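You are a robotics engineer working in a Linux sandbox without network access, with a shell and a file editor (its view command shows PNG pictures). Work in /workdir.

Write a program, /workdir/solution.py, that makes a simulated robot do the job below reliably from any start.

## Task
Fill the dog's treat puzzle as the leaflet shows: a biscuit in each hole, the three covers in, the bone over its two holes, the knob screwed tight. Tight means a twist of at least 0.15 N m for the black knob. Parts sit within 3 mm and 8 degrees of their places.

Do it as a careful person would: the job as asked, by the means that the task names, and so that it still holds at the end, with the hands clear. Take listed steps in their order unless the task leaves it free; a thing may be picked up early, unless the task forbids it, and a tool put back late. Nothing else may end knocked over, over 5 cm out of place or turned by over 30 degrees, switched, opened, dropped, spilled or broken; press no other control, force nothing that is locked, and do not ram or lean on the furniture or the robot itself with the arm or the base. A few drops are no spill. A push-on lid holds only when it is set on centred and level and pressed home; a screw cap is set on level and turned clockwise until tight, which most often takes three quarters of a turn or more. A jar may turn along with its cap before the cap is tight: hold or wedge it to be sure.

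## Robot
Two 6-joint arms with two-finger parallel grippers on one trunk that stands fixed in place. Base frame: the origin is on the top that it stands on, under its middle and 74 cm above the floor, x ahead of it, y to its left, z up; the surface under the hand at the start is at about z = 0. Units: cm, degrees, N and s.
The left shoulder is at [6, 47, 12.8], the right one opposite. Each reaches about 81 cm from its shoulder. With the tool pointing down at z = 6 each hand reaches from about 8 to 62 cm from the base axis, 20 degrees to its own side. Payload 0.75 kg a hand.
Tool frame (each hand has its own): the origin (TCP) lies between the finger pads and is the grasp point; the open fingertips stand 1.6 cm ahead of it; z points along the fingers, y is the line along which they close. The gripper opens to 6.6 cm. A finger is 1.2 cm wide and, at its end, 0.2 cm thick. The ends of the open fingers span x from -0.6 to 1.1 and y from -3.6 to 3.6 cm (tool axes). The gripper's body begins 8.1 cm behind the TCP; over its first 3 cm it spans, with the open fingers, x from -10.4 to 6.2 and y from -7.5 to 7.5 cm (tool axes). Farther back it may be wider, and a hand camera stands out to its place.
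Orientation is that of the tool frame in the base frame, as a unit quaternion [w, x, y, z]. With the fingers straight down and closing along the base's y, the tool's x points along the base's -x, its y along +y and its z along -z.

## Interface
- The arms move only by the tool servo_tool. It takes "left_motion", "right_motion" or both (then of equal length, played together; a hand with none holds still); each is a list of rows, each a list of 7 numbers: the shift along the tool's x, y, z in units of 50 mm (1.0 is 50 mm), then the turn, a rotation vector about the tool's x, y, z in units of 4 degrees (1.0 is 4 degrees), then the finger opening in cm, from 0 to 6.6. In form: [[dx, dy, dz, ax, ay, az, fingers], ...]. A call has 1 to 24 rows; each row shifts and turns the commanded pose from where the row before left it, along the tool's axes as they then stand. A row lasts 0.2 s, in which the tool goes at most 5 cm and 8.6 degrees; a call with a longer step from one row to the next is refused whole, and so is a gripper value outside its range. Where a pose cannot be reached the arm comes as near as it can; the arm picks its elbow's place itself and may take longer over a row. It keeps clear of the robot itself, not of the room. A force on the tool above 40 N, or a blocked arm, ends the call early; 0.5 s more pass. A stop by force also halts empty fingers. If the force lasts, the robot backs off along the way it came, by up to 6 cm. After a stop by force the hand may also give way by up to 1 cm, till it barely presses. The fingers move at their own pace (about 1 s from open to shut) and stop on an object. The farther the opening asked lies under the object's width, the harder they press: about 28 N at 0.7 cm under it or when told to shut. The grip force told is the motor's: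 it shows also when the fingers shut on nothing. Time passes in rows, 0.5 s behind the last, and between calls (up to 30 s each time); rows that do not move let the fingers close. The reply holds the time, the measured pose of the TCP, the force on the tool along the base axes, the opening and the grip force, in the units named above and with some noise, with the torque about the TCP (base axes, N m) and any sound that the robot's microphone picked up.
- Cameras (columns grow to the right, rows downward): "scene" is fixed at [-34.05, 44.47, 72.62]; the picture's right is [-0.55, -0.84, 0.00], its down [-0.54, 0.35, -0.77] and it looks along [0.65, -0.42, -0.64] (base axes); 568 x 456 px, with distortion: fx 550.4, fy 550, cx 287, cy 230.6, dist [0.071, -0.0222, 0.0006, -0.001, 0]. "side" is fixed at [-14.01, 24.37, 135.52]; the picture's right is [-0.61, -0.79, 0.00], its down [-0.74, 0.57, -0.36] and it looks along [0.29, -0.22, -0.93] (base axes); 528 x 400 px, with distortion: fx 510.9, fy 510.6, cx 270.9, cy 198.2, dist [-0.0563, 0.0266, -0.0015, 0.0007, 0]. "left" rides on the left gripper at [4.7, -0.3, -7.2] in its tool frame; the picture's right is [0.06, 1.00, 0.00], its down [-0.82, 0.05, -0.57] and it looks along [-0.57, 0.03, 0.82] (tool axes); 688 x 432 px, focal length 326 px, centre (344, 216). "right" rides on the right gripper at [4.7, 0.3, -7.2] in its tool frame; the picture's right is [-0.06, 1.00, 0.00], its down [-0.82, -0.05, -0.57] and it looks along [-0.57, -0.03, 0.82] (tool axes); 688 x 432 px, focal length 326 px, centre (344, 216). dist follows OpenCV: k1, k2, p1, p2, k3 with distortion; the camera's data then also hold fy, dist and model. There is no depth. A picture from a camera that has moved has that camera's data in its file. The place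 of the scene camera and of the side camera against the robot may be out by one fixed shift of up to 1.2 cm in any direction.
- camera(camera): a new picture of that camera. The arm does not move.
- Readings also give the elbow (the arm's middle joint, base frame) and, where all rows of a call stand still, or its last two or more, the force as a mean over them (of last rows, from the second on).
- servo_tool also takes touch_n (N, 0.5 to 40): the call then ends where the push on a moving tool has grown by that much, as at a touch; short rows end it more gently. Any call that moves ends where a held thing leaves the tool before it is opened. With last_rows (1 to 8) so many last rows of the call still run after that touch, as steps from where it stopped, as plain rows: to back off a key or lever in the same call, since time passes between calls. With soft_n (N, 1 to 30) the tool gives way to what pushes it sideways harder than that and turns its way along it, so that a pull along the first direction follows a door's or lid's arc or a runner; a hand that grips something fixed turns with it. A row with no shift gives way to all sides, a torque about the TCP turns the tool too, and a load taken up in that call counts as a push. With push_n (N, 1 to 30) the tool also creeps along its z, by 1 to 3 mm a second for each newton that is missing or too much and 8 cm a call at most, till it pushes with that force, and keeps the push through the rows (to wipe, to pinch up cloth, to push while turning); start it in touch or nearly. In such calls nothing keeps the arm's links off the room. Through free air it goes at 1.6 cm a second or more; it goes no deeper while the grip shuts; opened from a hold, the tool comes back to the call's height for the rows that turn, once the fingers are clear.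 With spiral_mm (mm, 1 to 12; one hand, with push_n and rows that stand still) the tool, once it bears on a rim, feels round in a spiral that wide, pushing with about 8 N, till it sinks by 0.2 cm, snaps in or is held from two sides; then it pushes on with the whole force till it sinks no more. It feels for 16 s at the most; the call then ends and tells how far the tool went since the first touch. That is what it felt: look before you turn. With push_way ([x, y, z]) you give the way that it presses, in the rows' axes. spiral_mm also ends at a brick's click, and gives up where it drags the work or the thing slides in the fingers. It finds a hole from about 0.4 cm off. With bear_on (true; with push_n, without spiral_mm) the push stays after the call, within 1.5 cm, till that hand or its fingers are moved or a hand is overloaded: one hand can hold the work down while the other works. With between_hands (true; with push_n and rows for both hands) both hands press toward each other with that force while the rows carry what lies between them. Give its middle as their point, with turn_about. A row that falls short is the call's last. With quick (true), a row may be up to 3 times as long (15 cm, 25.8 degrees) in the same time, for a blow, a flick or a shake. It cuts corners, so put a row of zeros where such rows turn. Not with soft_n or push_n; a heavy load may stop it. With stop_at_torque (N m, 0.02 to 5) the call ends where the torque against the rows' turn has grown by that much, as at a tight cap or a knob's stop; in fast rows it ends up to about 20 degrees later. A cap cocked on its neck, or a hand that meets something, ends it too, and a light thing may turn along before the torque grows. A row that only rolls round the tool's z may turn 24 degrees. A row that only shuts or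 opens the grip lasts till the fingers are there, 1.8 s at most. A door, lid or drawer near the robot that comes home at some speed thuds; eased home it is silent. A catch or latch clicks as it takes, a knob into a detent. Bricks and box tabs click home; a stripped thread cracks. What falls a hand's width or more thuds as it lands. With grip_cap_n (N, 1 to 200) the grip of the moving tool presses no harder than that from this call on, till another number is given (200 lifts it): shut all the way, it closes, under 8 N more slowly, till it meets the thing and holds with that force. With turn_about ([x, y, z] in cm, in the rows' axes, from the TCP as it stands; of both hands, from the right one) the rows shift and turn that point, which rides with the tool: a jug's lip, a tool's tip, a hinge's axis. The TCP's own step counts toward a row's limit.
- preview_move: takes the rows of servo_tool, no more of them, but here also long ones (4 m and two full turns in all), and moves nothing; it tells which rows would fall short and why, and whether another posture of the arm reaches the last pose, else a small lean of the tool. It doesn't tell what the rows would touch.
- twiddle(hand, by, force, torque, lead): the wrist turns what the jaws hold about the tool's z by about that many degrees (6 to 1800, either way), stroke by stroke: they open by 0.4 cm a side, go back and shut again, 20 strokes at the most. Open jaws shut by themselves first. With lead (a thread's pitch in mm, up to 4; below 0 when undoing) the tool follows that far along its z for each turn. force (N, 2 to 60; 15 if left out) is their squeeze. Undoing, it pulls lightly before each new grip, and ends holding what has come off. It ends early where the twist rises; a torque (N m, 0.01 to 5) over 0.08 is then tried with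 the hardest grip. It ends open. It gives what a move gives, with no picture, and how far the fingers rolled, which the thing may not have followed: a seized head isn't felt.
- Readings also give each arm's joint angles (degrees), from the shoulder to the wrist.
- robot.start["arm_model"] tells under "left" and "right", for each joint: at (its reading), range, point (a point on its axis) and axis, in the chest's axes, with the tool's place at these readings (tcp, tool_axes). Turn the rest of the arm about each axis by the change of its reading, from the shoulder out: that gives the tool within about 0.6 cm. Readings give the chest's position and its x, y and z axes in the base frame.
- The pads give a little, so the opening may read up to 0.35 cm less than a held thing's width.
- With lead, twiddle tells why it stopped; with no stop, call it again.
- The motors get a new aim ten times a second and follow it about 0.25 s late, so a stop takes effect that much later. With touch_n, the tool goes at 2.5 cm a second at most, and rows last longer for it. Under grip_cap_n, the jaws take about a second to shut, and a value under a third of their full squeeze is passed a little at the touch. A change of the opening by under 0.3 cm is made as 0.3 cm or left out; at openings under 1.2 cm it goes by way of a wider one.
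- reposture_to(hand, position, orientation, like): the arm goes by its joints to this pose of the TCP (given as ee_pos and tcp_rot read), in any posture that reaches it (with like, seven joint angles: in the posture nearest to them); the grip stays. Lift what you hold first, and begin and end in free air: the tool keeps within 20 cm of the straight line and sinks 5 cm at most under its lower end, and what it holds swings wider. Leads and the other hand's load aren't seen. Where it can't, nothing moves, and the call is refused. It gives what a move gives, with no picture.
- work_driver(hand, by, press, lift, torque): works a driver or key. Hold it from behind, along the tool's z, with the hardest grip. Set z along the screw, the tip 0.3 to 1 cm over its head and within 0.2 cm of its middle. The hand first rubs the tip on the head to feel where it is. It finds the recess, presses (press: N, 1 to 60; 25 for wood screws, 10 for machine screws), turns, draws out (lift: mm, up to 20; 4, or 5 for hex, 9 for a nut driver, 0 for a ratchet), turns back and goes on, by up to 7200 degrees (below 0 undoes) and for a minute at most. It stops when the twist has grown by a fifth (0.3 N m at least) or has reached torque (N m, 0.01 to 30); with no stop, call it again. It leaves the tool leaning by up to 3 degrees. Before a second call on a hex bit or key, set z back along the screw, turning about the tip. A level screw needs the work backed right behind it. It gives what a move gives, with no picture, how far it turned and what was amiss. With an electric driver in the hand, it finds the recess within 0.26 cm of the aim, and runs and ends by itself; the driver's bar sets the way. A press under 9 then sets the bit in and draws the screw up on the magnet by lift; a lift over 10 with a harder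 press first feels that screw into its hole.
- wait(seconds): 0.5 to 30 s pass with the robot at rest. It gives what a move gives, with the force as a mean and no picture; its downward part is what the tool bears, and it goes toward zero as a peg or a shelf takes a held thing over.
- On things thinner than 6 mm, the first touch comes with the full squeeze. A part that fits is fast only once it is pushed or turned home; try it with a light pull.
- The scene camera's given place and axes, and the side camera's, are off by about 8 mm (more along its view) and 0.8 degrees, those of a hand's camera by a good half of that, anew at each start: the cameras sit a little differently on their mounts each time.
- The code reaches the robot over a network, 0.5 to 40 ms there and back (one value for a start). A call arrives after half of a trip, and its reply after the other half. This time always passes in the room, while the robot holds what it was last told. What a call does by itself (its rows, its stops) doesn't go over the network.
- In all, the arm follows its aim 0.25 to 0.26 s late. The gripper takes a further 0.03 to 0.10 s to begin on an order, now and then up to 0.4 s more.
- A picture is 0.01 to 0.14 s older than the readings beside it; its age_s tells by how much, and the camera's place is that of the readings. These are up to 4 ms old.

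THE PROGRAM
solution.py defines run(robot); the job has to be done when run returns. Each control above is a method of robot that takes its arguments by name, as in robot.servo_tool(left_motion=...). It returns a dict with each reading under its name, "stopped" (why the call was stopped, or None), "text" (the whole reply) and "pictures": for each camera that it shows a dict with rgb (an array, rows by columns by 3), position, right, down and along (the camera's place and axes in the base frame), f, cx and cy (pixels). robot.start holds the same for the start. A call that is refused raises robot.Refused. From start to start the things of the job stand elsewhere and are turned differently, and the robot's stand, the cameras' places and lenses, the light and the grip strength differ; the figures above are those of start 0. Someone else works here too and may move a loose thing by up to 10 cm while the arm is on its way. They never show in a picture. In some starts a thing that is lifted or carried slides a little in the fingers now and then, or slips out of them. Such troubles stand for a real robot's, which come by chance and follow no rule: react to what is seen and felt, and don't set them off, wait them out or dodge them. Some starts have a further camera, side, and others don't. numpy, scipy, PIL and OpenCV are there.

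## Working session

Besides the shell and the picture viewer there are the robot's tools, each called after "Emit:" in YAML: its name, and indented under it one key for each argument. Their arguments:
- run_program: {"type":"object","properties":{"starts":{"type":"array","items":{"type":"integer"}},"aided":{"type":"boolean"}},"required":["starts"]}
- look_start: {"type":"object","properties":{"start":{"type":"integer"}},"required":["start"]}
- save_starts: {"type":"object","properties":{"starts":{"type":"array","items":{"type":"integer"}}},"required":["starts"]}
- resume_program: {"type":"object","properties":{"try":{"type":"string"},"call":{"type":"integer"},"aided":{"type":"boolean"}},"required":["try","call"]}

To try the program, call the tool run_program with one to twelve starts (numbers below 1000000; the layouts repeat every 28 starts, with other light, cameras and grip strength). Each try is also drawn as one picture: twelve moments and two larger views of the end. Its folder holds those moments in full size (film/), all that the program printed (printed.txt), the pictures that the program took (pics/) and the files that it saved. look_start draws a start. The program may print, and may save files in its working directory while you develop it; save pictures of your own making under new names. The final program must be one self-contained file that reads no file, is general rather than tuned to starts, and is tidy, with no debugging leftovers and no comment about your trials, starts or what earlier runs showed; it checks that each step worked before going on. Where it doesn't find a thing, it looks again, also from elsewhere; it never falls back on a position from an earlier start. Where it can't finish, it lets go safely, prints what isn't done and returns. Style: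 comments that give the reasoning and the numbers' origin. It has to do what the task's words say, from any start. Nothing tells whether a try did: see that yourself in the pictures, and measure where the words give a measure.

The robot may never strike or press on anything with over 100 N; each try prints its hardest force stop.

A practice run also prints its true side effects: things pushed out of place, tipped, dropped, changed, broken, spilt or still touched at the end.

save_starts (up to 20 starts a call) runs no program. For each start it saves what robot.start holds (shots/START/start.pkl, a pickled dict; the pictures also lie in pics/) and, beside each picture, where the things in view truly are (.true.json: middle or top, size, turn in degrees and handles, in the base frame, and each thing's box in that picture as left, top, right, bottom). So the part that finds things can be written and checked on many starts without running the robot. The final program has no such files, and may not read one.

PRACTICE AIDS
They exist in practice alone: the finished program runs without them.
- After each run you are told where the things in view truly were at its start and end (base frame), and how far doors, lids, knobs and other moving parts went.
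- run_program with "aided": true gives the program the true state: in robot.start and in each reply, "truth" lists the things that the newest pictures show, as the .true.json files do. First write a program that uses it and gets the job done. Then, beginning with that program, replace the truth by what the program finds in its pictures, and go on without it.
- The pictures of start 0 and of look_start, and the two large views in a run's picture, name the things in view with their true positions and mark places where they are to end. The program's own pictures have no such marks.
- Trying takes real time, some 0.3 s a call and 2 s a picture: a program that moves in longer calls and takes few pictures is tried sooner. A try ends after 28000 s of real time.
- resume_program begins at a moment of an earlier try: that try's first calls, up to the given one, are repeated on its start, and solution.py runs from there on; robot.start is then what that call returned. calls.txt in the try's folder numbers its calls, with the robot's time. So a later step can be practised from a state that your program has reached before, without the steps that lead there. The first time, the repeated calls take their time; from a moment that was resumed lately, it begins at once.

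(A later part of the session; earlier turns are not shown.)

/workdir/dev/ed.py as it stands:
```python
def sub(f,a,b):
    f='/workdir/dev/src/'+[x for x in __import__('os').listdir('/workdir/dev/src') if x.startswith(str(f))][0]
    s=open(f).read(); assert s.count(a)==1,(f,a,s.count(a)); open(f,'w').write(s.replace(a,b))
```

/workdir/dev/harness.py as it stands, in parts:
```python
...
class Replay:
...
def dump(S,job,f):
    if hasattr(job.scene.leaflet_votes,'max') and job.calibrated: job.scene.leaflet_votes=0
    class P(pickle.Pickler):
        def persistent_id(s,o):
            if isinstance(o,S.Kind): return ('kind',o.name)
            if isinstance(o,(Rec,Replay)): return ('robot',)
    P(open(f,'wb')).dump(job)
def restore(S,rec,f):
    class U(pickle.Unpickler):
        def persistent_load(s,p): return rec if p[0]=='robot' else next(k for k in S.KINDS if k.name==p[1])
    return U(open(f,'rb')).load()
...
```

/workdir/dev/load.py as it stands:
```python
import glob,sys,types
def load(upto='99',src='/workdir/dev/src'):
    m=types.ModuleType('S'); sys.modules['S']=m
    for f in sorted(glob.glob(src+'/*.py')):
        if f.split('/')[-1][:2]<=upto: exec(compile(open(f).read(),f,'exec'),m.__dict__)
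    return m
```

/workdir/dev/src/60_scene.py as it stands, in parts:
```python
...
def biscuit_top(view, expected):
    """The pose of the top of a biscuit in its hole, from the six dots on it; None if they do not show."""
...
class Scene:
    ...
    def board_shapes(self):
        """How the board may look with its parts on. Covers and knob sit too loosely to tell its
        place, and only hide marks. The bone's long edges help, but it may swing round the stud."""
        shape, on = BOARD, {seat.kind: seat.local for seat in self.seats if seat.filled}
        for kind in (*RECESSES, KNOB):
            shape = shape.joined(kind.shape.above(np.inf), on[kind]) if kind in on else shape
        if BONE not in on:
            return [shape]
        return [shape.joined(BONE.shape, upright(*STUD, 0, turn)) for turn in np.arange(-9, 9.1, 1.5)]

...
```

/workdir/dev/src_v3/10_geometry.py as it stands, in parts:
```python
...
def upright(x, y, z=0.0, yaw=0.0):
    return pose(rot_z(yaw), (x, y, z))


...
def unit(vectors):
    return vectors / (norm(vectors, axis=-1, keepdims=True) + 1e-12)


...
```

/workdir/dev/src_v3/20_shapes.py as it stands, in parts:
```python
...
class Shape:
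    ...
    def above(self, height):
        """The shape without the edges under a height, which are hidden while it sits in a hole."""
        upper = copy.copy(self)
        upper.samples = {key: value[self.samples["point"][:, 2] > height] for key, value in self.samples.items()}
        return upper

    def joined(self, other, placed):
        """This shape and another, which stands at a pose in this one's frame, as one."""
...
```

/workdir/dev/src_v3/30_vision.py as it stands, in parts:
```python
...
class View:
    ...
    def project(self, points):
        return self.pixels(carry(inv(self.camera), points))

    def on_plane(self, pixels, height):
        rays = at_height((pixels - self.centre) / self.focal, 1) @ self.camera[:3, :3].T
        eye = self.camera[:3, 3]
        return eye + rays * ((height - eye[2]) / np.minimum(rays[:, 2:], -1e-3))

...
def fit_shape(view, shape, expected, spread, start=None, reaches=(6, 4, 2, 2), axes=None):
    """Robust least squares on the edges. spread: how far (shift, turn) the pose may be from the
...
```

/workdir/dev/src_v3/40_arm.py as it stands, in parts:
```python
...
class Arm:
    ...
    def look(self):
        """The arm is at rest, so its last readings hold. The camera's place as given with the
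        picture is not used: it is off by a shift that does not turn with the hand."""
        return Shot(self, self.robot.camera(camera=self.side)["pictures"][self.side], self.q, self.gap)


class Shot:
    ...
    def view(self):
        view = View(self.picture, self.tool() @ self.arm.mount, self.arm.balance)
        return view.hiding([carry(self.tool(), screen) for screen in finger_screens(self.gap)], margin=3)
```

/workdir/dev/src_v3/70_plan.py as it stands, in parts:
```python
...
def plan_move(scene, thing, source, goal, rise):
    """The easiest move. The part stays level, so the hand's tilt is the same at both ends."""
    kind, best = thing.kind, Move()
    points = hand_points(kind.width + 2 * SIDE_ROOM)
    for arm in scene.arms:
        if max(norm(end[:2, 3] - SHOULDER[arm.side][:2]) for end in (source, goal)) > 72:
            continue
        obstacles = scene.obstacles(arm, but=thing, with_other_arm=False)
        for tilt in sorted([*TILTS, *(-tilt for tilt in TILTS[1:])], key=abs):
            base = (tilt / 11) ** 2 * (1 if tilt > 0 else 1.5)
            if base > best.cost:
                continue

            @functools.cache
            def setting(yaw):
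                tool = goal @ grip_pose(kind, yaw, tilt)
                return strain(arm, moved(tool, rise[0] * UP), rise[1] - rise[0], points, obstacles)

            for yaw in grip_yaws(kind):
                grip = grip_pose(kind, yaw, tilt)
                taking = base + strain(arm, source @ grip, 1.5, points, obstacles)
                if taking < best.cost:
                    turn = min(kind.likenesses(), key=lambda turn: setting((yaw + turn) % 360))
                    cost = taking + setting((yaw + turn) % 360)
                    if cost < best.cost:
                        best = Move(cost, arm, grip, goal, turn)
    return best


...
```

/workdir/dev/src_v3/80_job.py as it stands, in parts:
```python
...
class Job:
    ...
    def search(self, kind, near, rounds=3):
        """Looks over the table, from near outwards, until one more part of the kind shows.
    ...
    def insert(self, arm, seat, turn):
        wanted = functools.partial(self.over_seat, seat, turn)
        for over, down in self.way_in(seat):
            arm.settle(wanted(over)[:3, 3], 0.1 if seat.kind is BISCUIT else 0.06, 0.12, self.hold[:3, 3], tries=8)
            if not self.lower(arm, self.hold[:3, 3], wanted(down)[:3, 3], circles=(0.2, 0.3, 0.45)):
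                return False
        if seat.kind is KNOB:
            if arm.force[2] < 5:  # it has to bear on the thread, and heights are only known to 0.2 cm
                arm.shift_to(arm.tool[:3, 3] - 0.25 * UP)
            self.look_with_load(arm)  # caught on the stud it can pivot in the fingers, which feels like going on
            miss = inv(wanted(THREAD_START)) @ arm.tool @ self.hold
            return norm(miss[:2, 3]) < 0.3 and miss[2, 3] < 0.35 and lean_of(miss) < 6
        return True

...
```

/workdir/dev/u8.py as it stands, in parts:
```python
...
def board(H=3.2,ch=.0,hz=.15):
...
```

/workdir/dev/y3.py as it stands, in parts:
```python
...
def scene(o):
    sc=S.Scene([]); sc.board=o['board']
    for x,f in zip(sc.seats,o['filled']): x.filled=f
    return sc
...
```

View /workdir/view/m1.png

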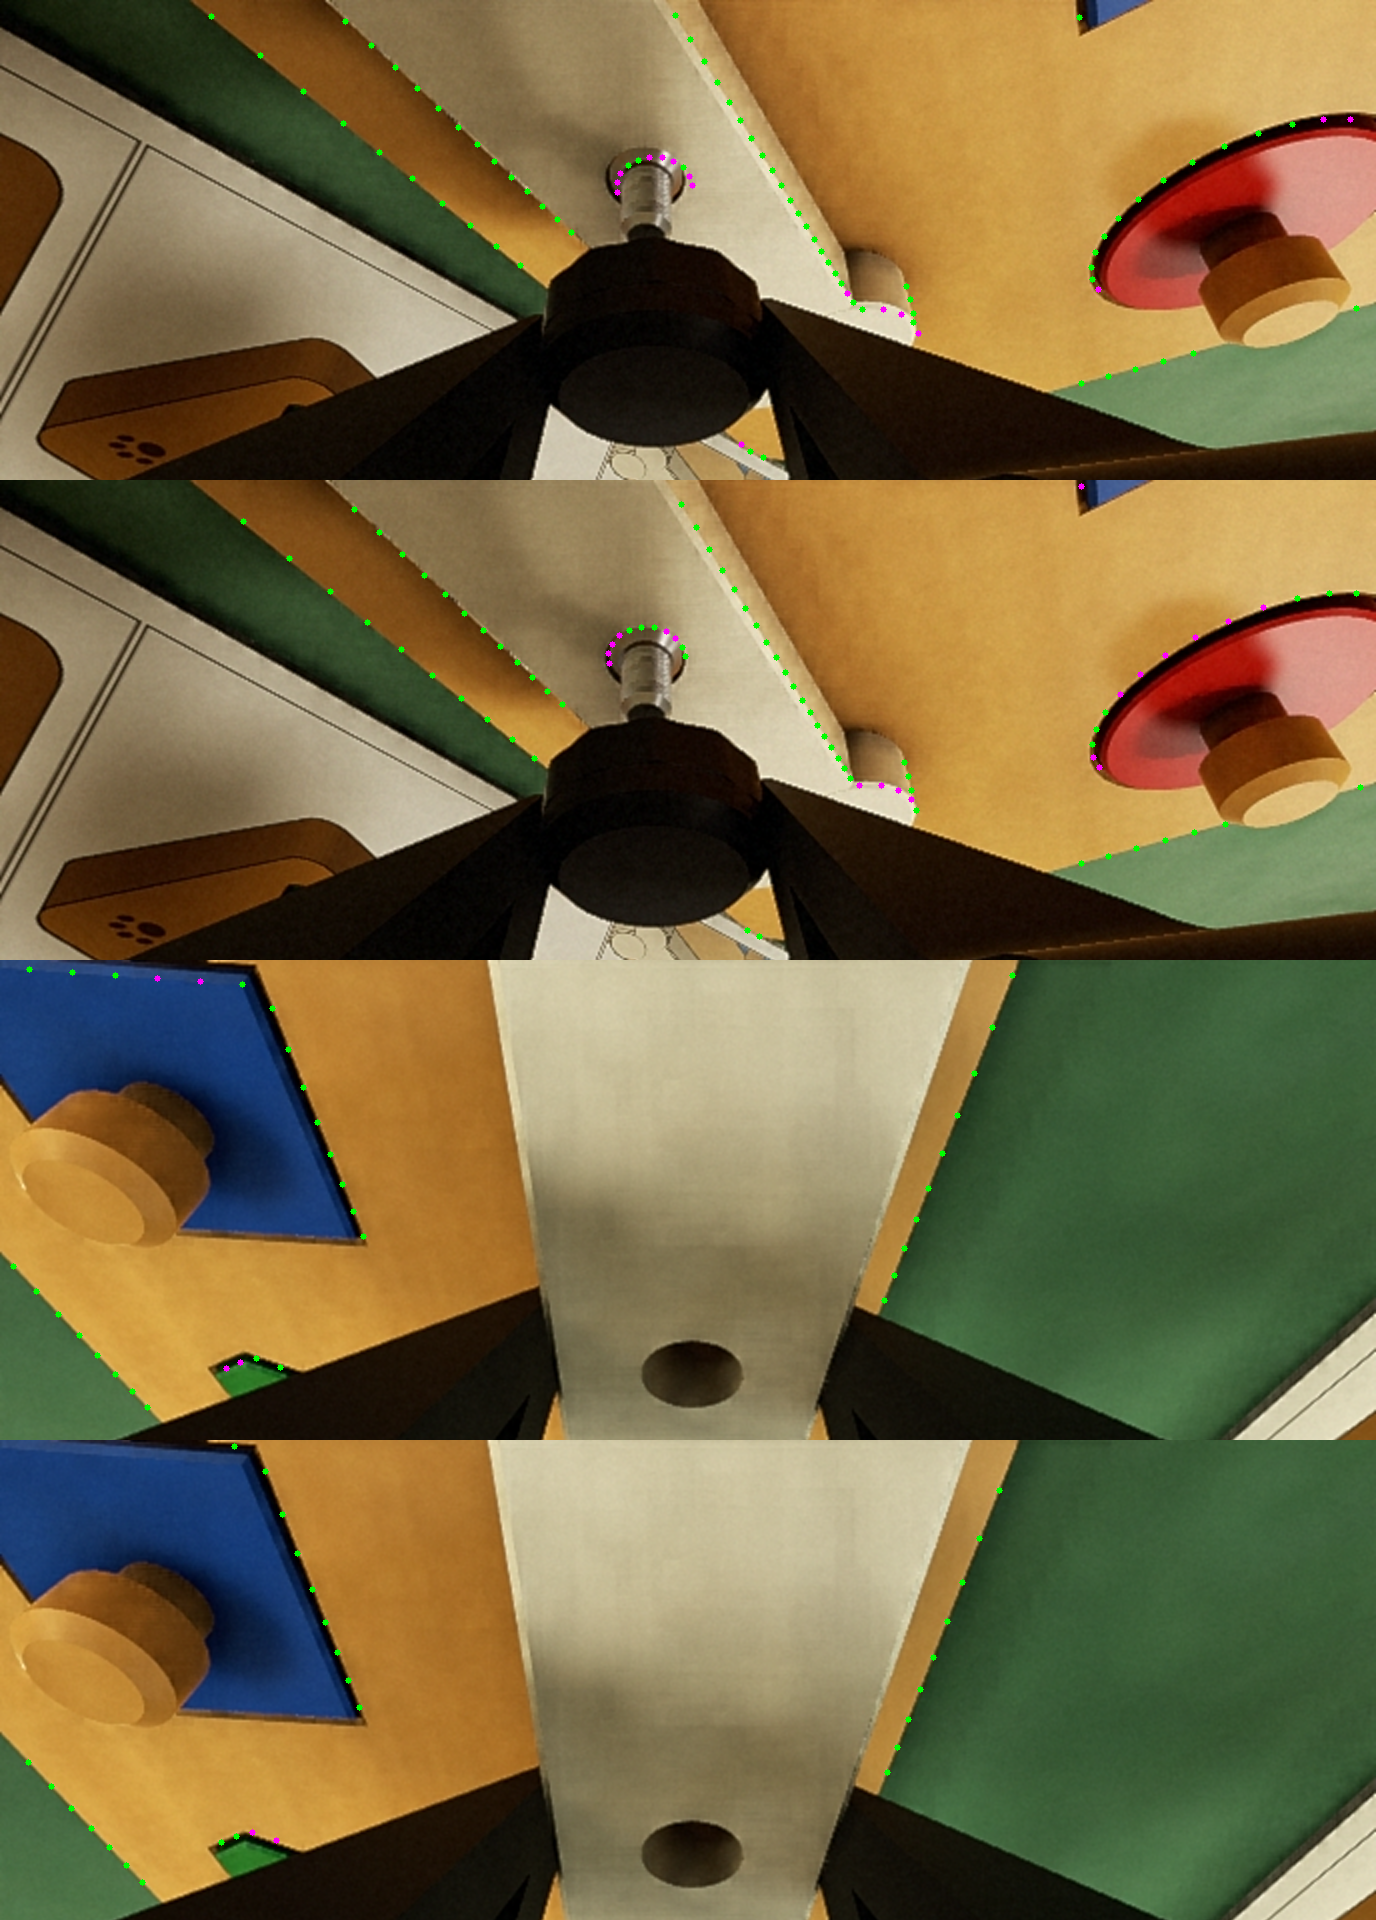

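```bash
cd /workdir/dev; grep -n "def track_board" -A22 src/60_scene.py; python - <<'E'
from ed import sub
sub(60,'''        fit, shape = max(((fit_shape(view, shape, expected, spread, reaches=(10, 6, 4, 2, 2)), shape)
                          for shape in self.board_shapes()), key=lambda pair: pair[0].count)
''','''
        def merit(fit):
            """Of two fits that are about as good, the nearer one is the likelier."""
            return fit.count * fit.score * (1 - min(norm((fit.pose - expected)[:2, 3]), 0.4))

        fit, shape = max(((fit_shape(view, shape, expected, spread, reaches=(10, 6, 4, 2, 2)), shape)
                          for shape in self.board_shapes()), key=lambda pair: pair[0].count)
''')
sub(60,'''        fit = max([fit] + [fit_shape(view, shape, expected, spread, start, (4, 3, 2, 2)) for start in starts],
                  key=lambda fit: fit.count)''','''        fit = max([fit] + [fit_shape(view, shape, expected, spread, start, (4, 3, 2, 2)) for start in starts], key=merit)''')
E
rm -rf /tmp/srcB; cp -r src /tmp/srcB; sed -i 's/kind.shape.above(np.inf), on\[kind\]/kind.shape.above(0.7 if kind in RECESSES else np.inf), on[kind]/' /tmp/srcB/60_scene.py
cat > c9b.py <<'E'
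import pickle,sys,numpy as np
np.set_printoptions(precision=2,suppress=True,linewidth=200)
X={f:pickle.load(open('/tmp/%s.pkl'%f,'rb')) for f in sys.argv[1:]}
for kind in('triangle','bone','knob'):
  for lab,x in X.items():
    d=[];bad=0;t=[];big=[];e2=[]
    for s,name,res in x:
        if not name.startswith(kind): continue
        bad+=sum(not r[1] for r in res); t+=[r[4] for r in res]
        for a,b in zip(res,res[1:]):
            e=np.linalg.norm(a[2]-b[2])
            if e<1: (d if b[5] else e2).append(e)
            if .14<e<1: big.append('%s:%d %.2f'%(s,b[0],e))
    print(kind,lab,len(d),'jump rms %.3f | to released %.3f unpinned %d cpu %.2f'%(np.sqrt(np.mean(np.square(d))),np.sqrt(np.mean(np.square(e2))),bad,np.mean(t)),big)
E
export OMP_NUM_THREADS=1; python c9.py /workdir/dev/src /tmp/A.pkl & python c9.py /tmp/srcB /tmp/B.pkl; wait; python c9b.py old new A B
```

```text
179:    def track_board(self, view):
180-        """Refits the board, which may have been slid. False if the view does not pin it down."""
181-        expected, spread = upright(*self.board[:2, 3], BOARD_TOP, yaw_of(self.board)), [0.5, 0.5, 0.12, 0.3, 0.3, 1.5]
182-        fit, shape = max(((fit_shape(view, shape, expected, spread, reaches=(10, 6, 4, 2, 2)), shape)
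183-                          for shape in self.board_shapes()), key=lambda pair: pair[0].count)
184-        # With few marks in view the fit can catch on a neighbouring edge, so it is begun again from all round.
185-        starts = [expected] + [moved(fit.pose, shift) for shift in at_height(circle(0.17, count=6), 0)]
186-        fit = max([fit] + [fit_shape(view, shape, expected, spread, start, (4, 3, 2, 2)) for start in starts],
187-                  key=lambda fit: fit.count)
188-        if fit.score < 0.7:
189-            fit = find_board(view, [2, 2, 0.15, 0.3, 0.3, 5])
190-            if fit is None:
191-                return False
192-        if fit.count > 25:
193-            self.board = fit.pose
194-        variance = inv(fit.information[np.ix_([0, 1, 5], [0, 1, 5])] + 1e-6 * np.eye(3))
195-        return bool((np.sqrt(np.diag(variance)) < (0.06, 0.06, 0.5)).all())
196-
197-    def survey(self, view, arm):
198-        """Enters the parts that a view shows on the table, and ticks off the area seen."""
199-        whole = self.clear_view(view, arm)
200-        view = whole.hiding(BOARD.corners_at(self.board))
201-        on_board = self.on_board(self.spots)
triangle old 32 jump rms 0.043 | to released 0.036 unpinned 4 cpu 0.09 []
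triangle new 32 jump rms 0.043 | to released 0.055 unpinned 0 cpu 0.13 ['301:331 0.15']
triangle A 32 jump rms 0.043 | to released 0.056 unpinned 0 cpu 0.12 ['301:331 0.15']
triangle B 32 jump rms 0.042 | to released 0.041 unpinned 0 cpu 0.17 []
bone old 19 jump rms 0.074 | to released 0.087 unpinned 3 cpu 0.14 ['300:260 0.15', '302:305 0.19', '314:270 0.17', '315:262 0.21', '317:268 0.16', '322:260 0.18']
bone new 19 jump rms 0.075 | to released 0.080 unpinned 4 cpu 0.24 ['319:271 0.30', '319:287 0.30']
bone A 19 jump rms 0.026 | to released 0.044 unpinned 4 cpu 0.22 []
bone B 19 jump rms 0.032 | to released 0.055 unpinned 3 cpu 0.36 ['310:292 0.14']
knob old 40 jump rms 0.111 | to released 0.077 unpinned 15 cpu 0.32 ['302:331 0.22', '309:304 0.16', '315:390 0.15', '319:316 0.18', '320:394 0.30', '320:398 0.31', '320:408 0.29', '320:413 0.30', '320:418 0.30', '320:482 0.14']
knob new 40 jump rms 0.083 | to released 0.078 unpinned 11 cpu 0.56 ['302:331 0.20', '305:400 0.21', '319:316 0.16', '320:394 0.18', '320:398 0.19', '320:408 0.17', '320:413 0.18', '320:420 0.29', '320:482 0.15']
knob A 40 jump rms 0.077 | to released 0.080 unpinned 12 cpu 0.50 ['302:331 0.20', '305:400 0.23', '319:316 0.16', '320:394 0.18', '320:398 0.19', '320:408 0.17', '320:413 0.18', '320:434 0.26', '320:482 0.15']
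knob B 40 jump rms 0.054 | to released 0.064 unpinned 14 cpu 0.73 ['308:323 0.21', '310:308 0.16', '319:302 0.19', '319:311 0.15', '320:394 0.17']
```

```bash
cd /workdir/dev; python - <<'E'
from ed import sub
sub(60,'''        """How the board may look with its parts on. Covers and knob sit too loosely to tell its
        place, and only hide marks. The bone's long edges help, but it may swing round the stud."""
        shape, on = BOARD, {seat.kind: seat.local for seat in self.seats if seat.filled}
        for kind in (*RECESSES, KNOB):
            shape = shape.joined(kind.shape.above(np.inf), on[kind]) if kind in on else shape
        if BONE not in on:
            return [shape]
''','''        """How the board may look with its parts on. They hide marks, but their own edges tell its place
        to 0.1 cm. The knob's do not, as it comes down the thread; the bone may swing round the stud."""
        shape, on = BOARD, {seat.kind: seat.local for seat in self.seats if seat.filled}
        for kind in (kind for kind in (*RECESSES, KNOB) if kind in on):
            shape = shape.joined(kind.shape.above(np.inf if kind is KNOB else 0.7), on[kind])
        if BONE not in on:
            return [shape]
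''')
sub(80,'norm(miss[:2, 3]) < 0.3 and miss[2, 3] < 0.35','norm(miss[:2, 3]) < 0.4 and miss[2, 3] < 0.35')
sub(70,'''            base = (tilt / 11) ** 2 * (1 if tilt > 0 else 1.5)
''','''            # A tilted hand sees less of the board and is less exact, which matters most on the stud.
            base = (tilt / (8 if kind is KNOB else 11)) ** 2 * (1 if tilt > 0 else 1.5)
''')
E
cp loader.py ../solution.py; cat loader.py
```

```text
import sys
sys.path.insert(0,'/workdir/dev')
import harness
def run(robot): harness.main(robot)
```

Emit:
run_program:
  starts: [323,320,322,324,325,326,327,331,333,335]
  aided: true

```text
start 323: the program ran to its end; ended at 728 s after 463 calls; force stops 0; side effects: none; picture: runs/041_start323/film.png
truly, at the start (base frame, cm): treat puzzle board middle [23.3, 6.0, 3.2], turned -174.0 degrees; round dog biscuit middle [18.0, 23.1, 0.8], turned -31.0 degrees; round dog biscuit middle [18.3, 42.2, 0.8], turned -2.0 degrees; round dog biscuit middle [14.4, 36.7, 0.8], turned -82.0 degrees; round dog biscuit middle [34.7, 44.4, 0.8], turned 33.0 degrees; round dog biscuit middle [43.6, 27.7, 0.8], turned 66.0 degrees; round cover middle [46.2, -29.1, 1.7], turned 26.0 degrees; square cover middle [34.2, -30.7, 1.7], turned 39.0 degrees; triangle cover middle [33.1, -15.5, 1.7], turned 138.0 degrees; wooden bone middle [36.3, 26.8, 0.8], turned -86.0 degrees; black knob middle [18.3, -27.3, 1.1], turned 50.0 degrees; leaflet middle [63.3, 6.5, 13.3], turned -84.0 degrees
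truly, at the end (base frame, cm): treat puzzle board middle [23.3, 6.0, 3.2], turned -174.0 degrees; round dog biscuit middle [13.6, 9.8, 1.8], turned -41.0 degrees; round dog biscuit middle [19.0, 0.6, 1.8], turned -52.0 degrees; round dog biscuit middle [28.7, 1.6, 1.8], turned -122.0 degrees; round dog biscuit middle [32.0, 11.0, 1.8], turned -21.0 degrees; round dog biscuit middle [22.9, 10.2, 1.8], turned 35.0 degrees; round cover middle [32.0, 11.0, 4.4], turned 73.0 degrees; square cover middle [22.9, 10.2, 4.4], turned 95.0 degrees; triangle cover middle [13.7, 9.4, 4.4], turned -175.0 degrees; wooden bone middle [23.7, 1.0, 4.3], turned 5.0 degrees; black knob middle [23.8, 1.0, 6.1], turned 45.0 degrees

start 320: the program ran to its end; ended at 762 s after 497 calls; force stops 0; side effects: none; picture: runs/041_start320/film.png
truly, at the start (base frame, cm): treat puzzle board middle [34.9, 6.6, 3.2], turned -96.0 degrees; round dog biscuit middle [8.2, 14.2, 0.8], turned -141.0 degrees; round dog biscuit middle [13.7, 19.1, 0.8], turned -125.0 degrees; round dog biscuit middle [35.6, 29.9, 0.8], turned 30.0 degrees; round dog biscuit middle [27.0, 26.7, 0.8], turned -63.0 degrees; round dog biscuit middle [10.3, 33.3, 0.8], turned -178.0 degrees; round cover middle [6.5, -10.3, 1.7], turned -77.0 degrees; square cover middle [34.2, -31.0, 1.7], turned 89.0 degrees; triangle cover middle [16.3, -6.9, 1.7], turned -92.0 degrees; wooden bone middle [39.1, 50.8, 0.8], turned 73.0 degrees; black knob middle [45.4, -25.4, 1.1], turned 55.0 degrees; leaflet middle [59.0, 6.3, 13.3], turned -88.0 degrees
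truly, at the end (base frame, cm): treat puzzle board middle [34.8, 6.8, 3.2], turned -95.0 degrees; round dog biscuit middle [30.6, 7.2, 1.8], turned -134.0 degrees; round dog biscuit middle [40.3, 11.1, 1.8], turned -103.0 degrees; round dog biscuit middle [29.1, -1.9, 1.8], turned -88.0 degrees; round dog biscuit middle [39.4, 1.5, 1.8], turned -50.0 degrees; round cover middle [31.6, 16.3, 4.4], turned -42.0 degrees; square cover middle [30.6, 7.2, 4.4], turned 84.0 degrees; triangle cover middle [29.6, -2.0, 4.4], turned -96.0 degrees; wooden bone middle [39.8, 6.4, 4.3], turned -96.0 degrees; black knob middle [39.8, 6.3, 6.1], turned 56.0 degrees; leaflet middle [59.0, 6.3, 13.3], turned -88.0 degrees

start 322: the program ran to its end; ended at 892 s after 529 calls; force stops 0; side effects: none; picture: runs/041_start322/film.png
truly, at the start (base frame, cm): treat puzzle board middle [25.3, 12.3, 3.2], turned -92.0 degrees; round dog biscuit middle [18.2, 44.9, 0.8], turned -94.0 degrees; round dog biscuit middle [16.9, 39.7, 0.8], turned 126.0 degrees; round dog biscuit middle [6.0, 19.8, 0.8], turned -153.0 degrees; round dog biscuit middle [12.6, 32.4, 0.8], turned -23.0 degrees; round dog biscuit middle [21.5, 33.0, 0.8], turned -85.0 degrees; round cover middle [10.5, 13.1, 1.7], turned 176.0 degrees; square cover middle [24.4, -24.4, 1.7], turned 12.0 degrees; triangle cover middle [29.2, -13.7, 1.7], turned -51.0 degrees; wooden bone middle [24.8, 44.4, 0.8], turned -90.0 degrees; black knob middle [5.8, -25.3, 1.1], turned -6.0 degrees
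truly, at the end (base frame, cm): treat puzzle board middle [25.1, 12.6, 3.2], turned -91.0 degrees; round dog biscuit middle [30.0, 17.6, 1.8], turned -126.0 degrees; round dog biscuit middle [29.9, 7.8, 1.8], turned 107.0 degrees; round dog biscuit middle [20.1, 3.5, 1.8], turned -132.0 degrees; round dog biscuit middle [21.1, 21.9, 1.8], turned -12.0 degrees; round dog biscuit middle [20.9, 12.6, 1.8], turned -104.0 degrees; round cover middle [21.0, 21.9, 4.4], turned -165.0 degrees; square cover middle [20.9, 12.7, 4.4], turned -1.0 degrees; triangle cover middle [20.7, 3.4, 4.4], turned -91.0 degrees; wooden bone middle [30.1, 12.5, 4.3], turned -90.0 degrees; black knob middle [30.1, 12.6, 6.1], turned -147.0 degrees; leaflet middle [56.1, 13.4, 13.3], turned -88.0 degrees

start 324: the program ran to its end; ended at 644 s after 419 calls; force stops 0; side effects: none; picture: runs/041_start324/film.png
truly, at the start (base frame, cm): treat puzzle board middle [24.3, -4.3, 3.2], turned -91.0 degrees; round dog biscuit middle [25.3, 22.3, 0.8], turned 64.0 degrees; round dog biscuit middle [45.8, 27.3, 0.8], turned -91.0 degrees; round dog biscuit middle [10.8, -1.0, 0.8], turned 132.0 degrees; round dog biscuit middle [32.8, 19.9, 0.8], turned 26.0 degrees; round dog biscuit middle [17.9, 31.4, 0.8], turned -166.0 degrees; round cover middle [30.6, -36.9, 1.7], turned -6.0 degrees; square cover middle [3.8, -32.0, 1.7], turned 174.0 degrees; triangle cover middle [2.4, -11.4, 1.7], turned 104.0 degrees; wooden bone middle [5.3, 28.0, 0.8], turned 90.0 degrees; black knob middle [39.5, 2.0, 1.1], turned -172.0 degrees; leaflet middle [56.8, -0.3, 13.3], turned -86.0 degrees
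truly, at the end (base frame, cm): treat puzzle board middle [24.3, -4.2, 3.2], turned -90.0 degrees; round dog biscuit middle [20.1, 5.0, 1.8], turned 43.0 degrees; round dog biscuit middle [29.1, -8.9, 1.8], turned -126.0 degrees; round dog biscuit middle [19.4, -13.4, 1.8], turned -178.0 degrees; round dog biscuit middle [29.3, 0.5, 1.8], turned 6.0 degrees; round dog biscuit middle [19.8, -4.0, 1.8], turned 174.0 degrees; round cover middle [20.1, 5.0, 4.4], turned 51.0 degrees; square cover middle [20.1, -4.1, 4.4], turned -180.0 degrees; triangle cover middle [20.0, -13.4, 4.4], turned -91.0 degrees; wooden bone middle [29.3, -4.3, 4.3], turned 90.0 degrees; black knob middle [29.3, -4.2, 6.1], turned 146.0 degrees

start 325: the program ran to its end; ended at 867 s after 537 calls; force stops 0; side effects: none; picture: runs/041_start325/film.png
truly, at the start (base frame, cm): treat puzzle board middle [28.3, 5.4, 3.2], turned 1.0 degrees; round dog biscuit middle [51.5, 34.0, 0.8], turned -86.0 degrees; round dog biscuit middle [9.0, 24.0, 0.8], turned -180.0 degrees; round dog biscuit middle [44.0, 31.0, 0.8], turned 50.0 degrees; round dog biscuit middle [20.3, 28.4, 0.8], turned 98.0 degrees; round dog biscuit middle [39.4, 39.5, 0.8], turned 165.0 degrees; round cover middle [35.7, -19.3, 1.7], turned -77.0 degrees; square cover middle [33.2, -38.4, 1.7], turned -54.0 degrees; triangle cover middle [17.8, -18.8, 1.7], turned 114.0 degrees; wooden bone middle [35.9, 27.6, 0.8], turned -100.0 degrees; black knob middle [49.9, -30.7, 1.1], turned 32.0 degrees; leaflet middle [58.6, 2.8, 13.3], turned -99.0 degrees
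truly, at the end (base frame, cm): treat puzzle board middle [28.3, 5.3, 3.2], turned 1.0 degrees; round dog biscuit middle [32.9, 10.5, 1.8], turned -149.0 degrees; round dog biscuit middle [37.5, 0.8, 1.8], turned 13.0 degrees; round dog biscuit middle [23.3, 10.2, 1.8], turned 78.0 degrees; round dog biscuit middle [19.2, 0.9, 1.8], turned 94.0 degrees; round cover middle [19.2, 0.9, 4.4], turned -46.0 degrees; square cover middle [28.3, 1.1, 4.4], turned 1.0 degrees; triangle cover middle [37.1, 0.5, 4.4], turned 122.0 degrees; wooden bone middle [28.1, 10.4, 4.3], turned -1.0 degrees; black knob middle [28.1, 10.3, 6.1], turned 63.0 degrees

start 326: the program ran to its end; ended at 629 s after 423 calls; force stops 0; side effects: none; picture: runs/041_start326/film.png
truly, at the start (base frame, cm): treat puzzle board middle [31.5, 2.3, 3.2], turned -82.0 degrees; round dog biscuit middle [39.8, 25.6, 0.8], turned -111.0 degrees; round dog biscuit middle [19.1, 29.6, 0.8], turned 138.0 degrees; round dog biscuit middle [46.0, 39.1, 0.8], turned 36.0 degrees; round dog biscuit middle [40.7, 30.6, 0.8], turned -5.0 degrees; round dog biscuit middle [34.9, 38.3, 0.8], turned -101.0 degrees; round cover middle [25.4, -22.9, 1.7], turned 62.0 degrees; square cover middle [7.8, -26.5, 1.7], turned 122.0 degrees; triangle cover middle [12.6, -1.3, 1.7], turned 15.0 degrees; wooden bone middle [2.9, 23.2, 0.8], turned 137.0 degrees; black knob middle [29.4, -31.9, 1.1], turned 134.0 degrees; leaflet middle [61.3, 2.9, 13.3], turned -99.0 degrees
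truly, at the end (base frame, cm): treat puzzle board middle [31.5, 2.3, 3.2], turned -82.0 degrees; round dog biscuit middle [35.7, 7.7, 1.8], turned 140.0 degrees; round dog biscuit middle [37.2, -1.8, 1.8], turned -4.0 degrees; round dog biscuit middle [27.2, 1.8, 1.8], turned -50.0 degrees; round dog biscuit middle [28.1, -7.4, 1.8], turned -152.0 degrees; round cover middle [26.1, 10.8, 4.4], turned 80.0 degrees; square cover middle [27.4, 1.7, 4.4], turned -172.0 degrees; triangle cover middle [27.8, -7.1, 4.4], turned 38.0 degrees; wooden bone middle [36.4, 3.0, 4.3], turned 97.0 degrees; black knob middle [36.5, 3.0, 6.1], turned 139.0 degrees

start 327: the program ran to its end; ended at 855 s after 536 calls; force stops 0; side effects: none; picture: runs/041_start327/film.png
truly, at the start (base frame, cm): treat puzzle board middle [19.4, -4.4, 3.2], turned -105.0 degrees; round dog biscuit middle [23.1, 29.6, 0.8], turned 175.0 degrees; round dog biscuit middle [37.4, 47.2, 0.8], turned 99.0 degrees; round dog biscuit middle [19.7, 23.0, 0.8], turned 36.0 degrees; round dog biscuit middle [7.8, 17.8, 0.8], turned 148.0 degrees; round dog biscuit middle [20.2, 16.0, 0.8], turned -90.0 degrees; round cover middle [24.8, -27.3, 1.7], turned -140.0 degrees; square cover middle [35.3, -28.4, 1.7], turned 109.0 degrees; triangle cover middle [20.6, -36.1, 1.7], turned -108.0 degrees; wooden bone middle [36.1, 24.5, 0.8], turned -42.0 degrees; black knob middle [43.3, -19.2, 1.1], turned 47.0 degrees; leaflet middle [63.1, 15.2, 13.3], turned -91.0 degrees
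truly, at the end (base frame, cm): treat puzzle board middle [19.4, -4.6, 3.2], turned -106.0 degrees; round dog biscuit middle [17.9, 5.5, 1.8], turned 148.0 degrees; round dog biscuit middle [22.8, -10.4, 1.8], turned 25.0 degrees; round dog biscuit middle [15.5, -3.5, 1.8], turned 20.0 degrees; round dog biscuit middle [12.2, -11.9, 1.8], turned 151.0 degrees; round dog biscuit middle [25.5, -1.4, 1.8], turned -100.0 degrees; round cover middle [17.9, 5.4, 4.4], turned -106.0 degrees; square cover middle [15.3, -3.4, 4.4], turned 164.0 degrees; triangle cover middle [12.7, -12.2, 4.4], turned -106.0 degrees; wooden bone middle [24.2, -6.0, 4.3], turned -106.0 degrees; black knob middle [24.2, -6.0, 6.1], turned 61.0 degrees; leaflet middle [63.1, 15.2, 13.3], turned -91.0 degrees

start 331: the program ran to its end; ended at 591 s after 385 calls; force stops 0; side effects: none; picture: runs/041_start331/film.png
truly, at the start (base frame, cm): treat puzzle board middle [28.6, 2.9, 3.2], turned -96.0 degrees; round dog biscuit middle [23.8, 22.4, 0.8], turned -157.0 degrees; round dog biscuit middle [29.8, 32.1, 0.8], turned -96.0 degrees; round dog biscuit middle [28.0, 42.9, 0.8], turned 6.0 degrees; round dog biscuit middle [36.5, 21.6, 0.8], turned 11.0 degrees; round dog biscuit middle [18.0, 27.0, 0.8], turned 23.0 degrees; round cover middle [44.4, -13.1, 1.7], turned 5.0 degrees; square cover middle [24.4, -23.8, 1.7], turned -36.0 degrees; triangle cover middle [34.1, -32.3, 1.7], turned 172.0 degrees; wooden bone middle [43.3, 37.5, 0.8], turned -10.0 degrees; black knob middle [9.5, 3.0, 1.1], turned -20.0 degrees; leaflet middle [62.6, 5.9, 13.3], turned -82.0 degrees
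truly, at the end (base frame, cm): treat puzzle board middle [28.6, 2.8, 3.2], turned -96.0 degrees; round dog biscuit middle [22.9, -5.6, 1.8], turned -171.0 degrees; round dog biscuit middle [34.2, 7.0, 1.8], turned -112.0 degrees; round dog biscuit middle [25.4, 12.5, 1.8], turned -45.0 degrees; round dog biscuit middle [24.5, 3.3, 1.8], turned -13.0 degrees; round dog biscuit middle [33.1, -2.5, 1.8], turned 23.0 degrees; round cover middle [25.4, 12.4, 4.4], turned 39.0 degrees; square cover middle [24.5, 3.2, 4.4], turned -6.0 degrees; triangle cover middle [23.3, -5.8, 4.4], turned -96.0 degrees; wooden bone middle [33.6, 2.3, 4.3], turned -96.0 degrees; black knob middle [33.6, 2.3, 6.1], turned -105.0 degrees

start 333: the program ran to its end; ended at 667 s after 412 calls; force stops 0; side effects: none; picture: runs/041_start333/film.png
truly, at the start (base frame, cm): treat puzzle board middle [23.4, -10.4, 3.2], turned -87.0 degrees; round dog biscuit middle [43.1, -2.8, 0.8], turned 137.0 degrees; round dog biscuit middle [7.2, 4.1, 0.8], turned 90.0 degrees; round dog biscuit middle [6.8, -13.6, 0.8], turned 125.0 degrees; round dog biscuit middle [13.6, 18.1, 0.8], turned 87.0 degrees; round dog biscuit middle [20.8, 12.7, 0.8], turned -30.0 degrees; round cover middle [32.0, -33.6, 1.7], turned 145.0 degrees; square cover middle [39.0, -53.0, 1.7], turned 0.0 degrees; triangle cover middle [12.8, -34.6, 1.7], turned 32.0 degrees; wooden bone middle [34.1, 24.4, 0.8], turned 21.0 degrees; black knob middle [30.4, -43.6, 1.1], turned 172.0 degrees
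truly, at the end (base frame, cm): treat puzzle board middle [23.3, -10.7, 3.2], turned -88.0 degrees; round dog biscuit middle [18.8, -20.1, 1.8], turned 28.0 degrees; round dog biscuit middle [28.4, -15.2, 1.8], turned 169.0 degrees; round dog biscuit middle [19.0, -10.9, 1.8], turned 84.0 degrees; round dog biscuit middle [18.7, -1.5, 1.8], turned 92.0 degrees; round dog biscuit middle [28.1, -5.7, 1.8], turned -33.0 degrees; round cover middle [18.8, -1.6, 4.4], turned -173.0 degrees; square cover middle [19.1, -10.8, 4.4], turned 3.0 degrees; triangle cover middle [18.6, -19.6, 4.4], turned 32.0 degrees; wooden bone middle [28.3, -10.5, 4.3], turned -88.0 degrees; black knob middle [28.3, -10.5, 6.1], turned -157.0 degrees; leaflet middle [57.3, -4.0, 13.3], turned -88.0 degrees

start 335: the program ran to its end; ended at 784 s after 491 calls; force stops 0; side effects: none; picture: runs/041_start335/film.png
truly, at the start (base frame, cm): treat puzzle board middle [26.9, 3.2, 3.2], turned -29.0 degrees; round dog biscuit middle [35.2, 35.9, 0.8], turned 112.0 degrees; round dog biscuit middle [26.3, 25.5, 0.8], turned 154.0 degrees; round dog biscuit middle [41.6, 27.7, 0.8], turned -170.0 degrees; round dog biscuit middle [15.3, 29.3, 0.8], turned 161.0 degrees; round dog biscuit middle [8.0, 29.8, 0.8], turned 11.0 degrees; round cover middle [17.9, -20.8, 1.7], turned -3.0 degrees; square cover middle [27.3, -18.1, 1.7], turned 121.0 degrees; triangle cover middle [36.7, -32.6, 1.7], turned 137.0 degrees; wooden bone middle [45.2, 43.2, 0.8], turned -119.0 degrees; black knob middle [27.4, -39.8, 1.1], turned 121.0 degrees; leaflet middle [59.7, 5.2, 13.3], turned -80.0 degrees
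truly, at the end (base frame, cm): treat puzzle board middle [26.9, 3.2, 3.2], turned -29.0 degrees; round dog biscuit middle [25.2, 9.8, 1.8], turned 136.0 degrees; round dog biscuit middle [33.5, 5.3, 1.8], turned 159.0 degrees; round dog biscuit middle [16.9, 4.0, 1.8], turned 155.0 degrees; round dog biscuit middle [25.0, -0.5, 1.8], turned 33.0 degrees; round cover middle [16.9, 3.9, 4.4], turned 12.0 degrees; square cover middle [24.9, -0.5, 4.4], turned 151.0 degrees; triangle cover middle [32.9, -5.8, 4.4], turned -149.0 degrees; wooden bone middle [29.4, 7.5, 4.3], turned 151.0 degrees; black knob middle [29.4, 7.6, 6.1], turned 152.0 degrees
```

```bash
cd /workdir/dev; grep -H "SETBACK\|Giving\|Traceback" ../runs/041_*/out.txt | sed 's/.*start//' | cut -c1-150; cat > c10.py <<'E'
import glob,re,sys,numpy as np
r=[]
for d in sorted(sum((glob.glob('/workdir/runs/%s_*'%a) for a in sys.argv[1:]),[])):
    row=[]
    for l in open(d+'/out.txt'):
        m=re.search(r'seat_miss _ (.*biscuit.*) -> fit\[(\S+) (\S+) (\S+)\|(\S+) (\S+)\] s(\S+)',l)
        if m: row.append((np.hypot(float(m[2]),float(m[3])),float(m[6]),float(m[7])))
    r+=row; print(d[-3:],' '.join('%.2f/%.0f%s'%(a,b,'' if c==1 else '*') for a,b,c in row))
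r=np.array(r); print(np.percentile(r[:,0],[10,25,50,75,90,100]))
E
python c10.py 041
```

```text
333/out.txt:#149 SETBACK in take: there is no room to grip the biscuit this way
320 0.08/1 0.09/2 0.09/3 0.04/1 0.22/6
322 0.10/3 0.01/2 0.08/1 0.38/8 0.32/8
323 0.09/1 0.08/1 0.16/3 0.28/5 0.09/7
324 0.05/1 0.34/3 0.07/2 0.03/1 0.26/0
325 0.06/1 0.07/2 0.13/1 0.02/3 0.17/2
326 0.08/3 0.26/1 0.13/1 0.10/0 0.08/1
327 0.17/2 0.09/4 0.21/3 0.20/5 0.11/2
331 0.10/2 0.12/3 0.30/2 0.09/2 0.04/1
333 0.26/3 0.05/2 0.11/3 0.06/1 0.01/2
335 0.09/3 0.09/1 0.07/2 0.16/4 0.09/2
[0.04230687 0.0731227  0.09486833 0.16885711 0.26399547 0.37854986]
```

```bash
cd /workdir/dev; cat > c11.py <<'E'
"""biscuit offsets from the hole's middle: dots' ray cut with the known height; and by the truth"""
import glob,re,sys,numpy as np,harness,pickle
from load import load
S=load(); out=[]
for d in sorted(sum((glob.glob('/workdir/runs/%s_*'%a) for a in sys.argv[1:]),[])):
    rb=harness.Replay(d); row=[]; held=None
    for l in open(d+'/out.txt'):
        m=re.match(r'#(\d+) +lower .* miss \[ *(\S+) +(\S+) +(\S+) *\] F (.*)',l)
        if m: held=(float(m[2]),float(m[3]),m[5])
        m=re.match(r'#(\d+) +seat_miss _ (.*biscuit.*) -> ',l)
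        if not m: continue
        n=int(m[1]); job=harness.restore(S,rb,d+'/st/%d.pkl'%n); rb.i=n-1; a=job.arms[rb.log[n-1][1]['camera']=='right']; v=a.look().view()
        seat=next(s for s in job.scene.seats if s.name==m[2]); flat=job.scene.board@seat.local; top=S.biscuit_top(v,flat)
        if top is None: row.append('none'); continue
        p=v.on_plane(v.project(top[None,:3,3]),flat[2,3]+1.5)[0]; off=(p-flat[:3,3])[:2]
        tr=rb.log[n-1][2]['truth']; B=[t for t in tr if 'puzzle' in t['name']]; bs=[t for t in tr if 'biscuit' in t['name']]; toff=np.full(2,np.nan)
        if B and bs:
            h=(S.upright(*B[0]['centre'][:2],0,B[0]['yaw'])@seat.local)[:2,3]; toff=min((np.array(t['centre'][:2])-h for t in bs),key=np.linalg.norm)
        tool=a.tool; R=np.c_[S.unit(tool[:2,0]),S.unit(tool[:2,1])]
        out.append((d[-3:],n,seat.rim,off@R,toff@R,np.array(held[:2])@R,np.degrees(np.arccos(-tool[2,2])),held[2])); row.append('%.2f(%.2f)'%(np.linalg.norm(off),np.linalg.norm(toff)))
    print(d[-3:],*row)
pickle.dump(out,open('/tmp/bis.pkl','wb'))
r=np.array([np.linalg.norm(o[3]) for o in out]); print(np.histogram(r,np.arange(0,.45,.04))[0])
for o in out:
    if np.linalg.norm(o[3])>.24: print(o[0],o[1],o[2],'seen',o[3],'true',o[4],'short',o[5],'tilt %.0f'%o[6],o[7])
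E
OMP_NUM_THREADS=1 python c11.py 039 040 041 | tail -42
```

```text
301 0.20(0.23) 0.04(0.08) 0.08(0.13) 0.16(0.14) 0.05(0.04)
302 0.05(0.05) 0.08(0.07) 0.04(0.04) 0.05(0.02) 0.08(0.09)
303 0.07(0.12) 0.17(0.10) 0.05(0.06) 0.23(0.19) 0.17(0.10)
304 0.17(0.19) 0.08(0.05) 0.23(0.27) 0.11(0.14) 0.10(0.15)
305 0.07(0.13) 0.03(0.02) 0.04(0.06) 0.02(0.07) 0.18(0.15)
306 0.14(0.14) 0.04(0.10) 0.06(0.03) 0.08(0.05) 0.07(0.06)
307 0.07(0.02) 0.08(0.07) 0.08(0.06) 0.12(0.13) 0.12(0.16)
308 0.07(0.10) 0.03(0.07) 0.04(0.01) 0.09(0.10) 0.05(0.11)
309 0.01(0.09) 0.08(0.19) 0.12(0.06) 0.05(0.09) 0.18(0.17)
310 0.10(0.09) 0.05(0.11) 0.25(0.23) 0.02(0.09) 0.13(0.19)
311 0.05(0.15) 0.02(0.08) 0.19(0.18) 0.26(0.30) 0.19(0.14)
312 0.13(0.22) 0.03(0.06) 0.08(0.06) 0.16(0.21) 0.06(0.10)
313 0.12(0.16) 0.25(0.25) 0.04(0.09) 0.08(0.09) 0.22(0.21)
314 0.16(0.10) 0.14(0.10) 0.19(0.20) 0.10(0.00) 0.18(0.22)
315 0.04(0.10) 0.06(0.07) 0.08(0.04) 0.07(0.02) 0.21(0.24)
316 0.03(0.15) 0.00(0.09) 0.05(0.13) 0.05(0.07) 0.27(0.27)
317 0.03(0.14) 0.07(0.09) 0.11(0.12) 0.19(0.30) 0.07(0.15)
318 0.10(0.16) 0.13(0.12) 0.04(0.14) 0.07(0.09) 0.07(0.08)
319 0.01(0.05) 0.24(0.27) 0.09(0.11) 0.05(0.14) 0.05(0.18)
320 0.06(0.12) 0.11(0.07) 0.06(0.06) 0.14(0.17) 0.14(0.12)
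321 0.11(0.13) 0.11(0.12) 0.06(0.06) 0.01(0.07) 0.08(0.05)
322 0.10(0.09) 0.07(0.05) 0.08(0.03) 0.07(0.13) 0.10(0.08)
323 0.05(0.04) 0.09(0.14) 0.04(0.10)
320 0.05(0.09) 0.05(0.07) 0.07(0.08) 0.01(0.06) 0.02(0.03)
322 0.02(0.09) 0.07(0.15) 0.08(0.11) 0.31(0.24) 0.22(0.15)
323 0.07(0.16) 0.08(0.05) 0.08(0.05) 0.21(0.13) 0.09(0.18)
324 0.04(0.09) 0.28(0.24) 0.06(0.06) 0.04(0.02) 0.22(0.14)
325 0.04(0.14) 0.11(0.07) 0.15(0.09) 0.05(0.16) 0.07(0.02)
326 0.02(0.05) 0.25(0.16) 0.16(0.11) 0.11(0.10) 0.03(0.05)
327 0.10(0.13) 0.14(0.06) 0.29(0.35) 0.03(0.05) 0.22(0.25)
331 0.04(0.02) 0.01(0.09) 0.21(0.15) 0.12(0.20) 0.03(0.11)
333 0.17(0.13) 0.06(0.02) 0.04(0.06) 0.04(0.06) 0.16(0.14)
335 0.05(0.08) 0.07(0.14) 0.07(0.06) 0.05(0.12) 0.05(0.06)
[30 61 31 14 13 11  6  2  0  0  0]
310 120 -0.8 seen [0.24 0.04] true [0.21 0.09] short [-0.1 -0. ] tilt 16 [  5.7 -19.2  -0.4]
311 159 0 seen [ 0.17 -0.2 ] true [ 0.22 -0.21] short [-0.17  0.17] tilt 7 [ 0.1  0.6 -0.9]
313 91 -0.8 seen [ 0.24 -0.07] true [ 0.21 -0.14] short [-0.15  0.08] tilt 2 [-0.1  0.3  0.4]
316 169 0 seen [ 0.24 -0.14] true [ 0.19 -0.19] short [-0.14  0.15] tilt 15 [-1.   1.8  3.6]
322 137 0 seen [ 0.31 -0.03] true [ 0.24 -0.02] short [ 0.06 -0.01] tilt 18 [ 0.7 -1.   2.5]
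324 86 -0.8 seen [ 0.23 -0.16] true [ 0.19 -0.15] short [0.03 0.07] tilt 2 [ 2.1 -6.4  1.1]
326 94 -0.8 seen [ 0.23 -0.09] true [ 0.14 -0.08] short [-0.2   0.07] tilt 2 [-1.  -0.7  2.1]
327 121 -0.8 seen [0.29 0.01] true [ 0.35 -0.05] short [-0.12 -0.  ] tilt 7 [  1.8 -20.3   2.2]
```

```bash
cd /workdir/dev; python - <<'E'
import pickle,numpy as np
np.set_printoptions(precision=3,suppress=True)
o=pickle.load(open('/tmp/bis.pkl','rb'))
for rim in(-.8,0):
    s=np.array([x[3] for x in o if x[2]==rim]); t=np.array([x[4] for x in o if x[2]==rim]); h=np.array([x[5] for x in o if x[2]==rim])
    print(rim,len(s),'seen',s.mean(0),s.std(0),'true',np.nanmean(t,0),np.nanstd(t,0),'short',h.mean(0),h.std(0))
    for k in(0,1): print('  fit',np.polyfit(h[:,k],s[:,k],1),'resid',np.std(s[:,k]+h[:,k]),(s[:,k]+h[:,k]).mean())
E
```

```text
-0.8 102 seen [0.037 0.01 ] [0.083 0.06 ] true [0.017 0.003] [0.095 0.076] short [0.001 0.   ] [0.068 0.05 ]
  fit [-0.941  0.038] resid 0.052568664062366065 0.03833203936863885
  fit [-0.981  0.01 ] resid 0.03497314229128811 0.010167065630154761
0 66 seen [ 0.057 -0.003] [0.096 0.068] true [ 0.026 -0.005] [0.107 0.088] short [-0.016 -0.   ] [0.085 0.059]
  fit [-0.64   0.047] resid 0.08510944002876036 0.04078157717835129
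  fit [-0.707 -0.003] resid 0.05624068319866331 -0.0036278372975890195
```

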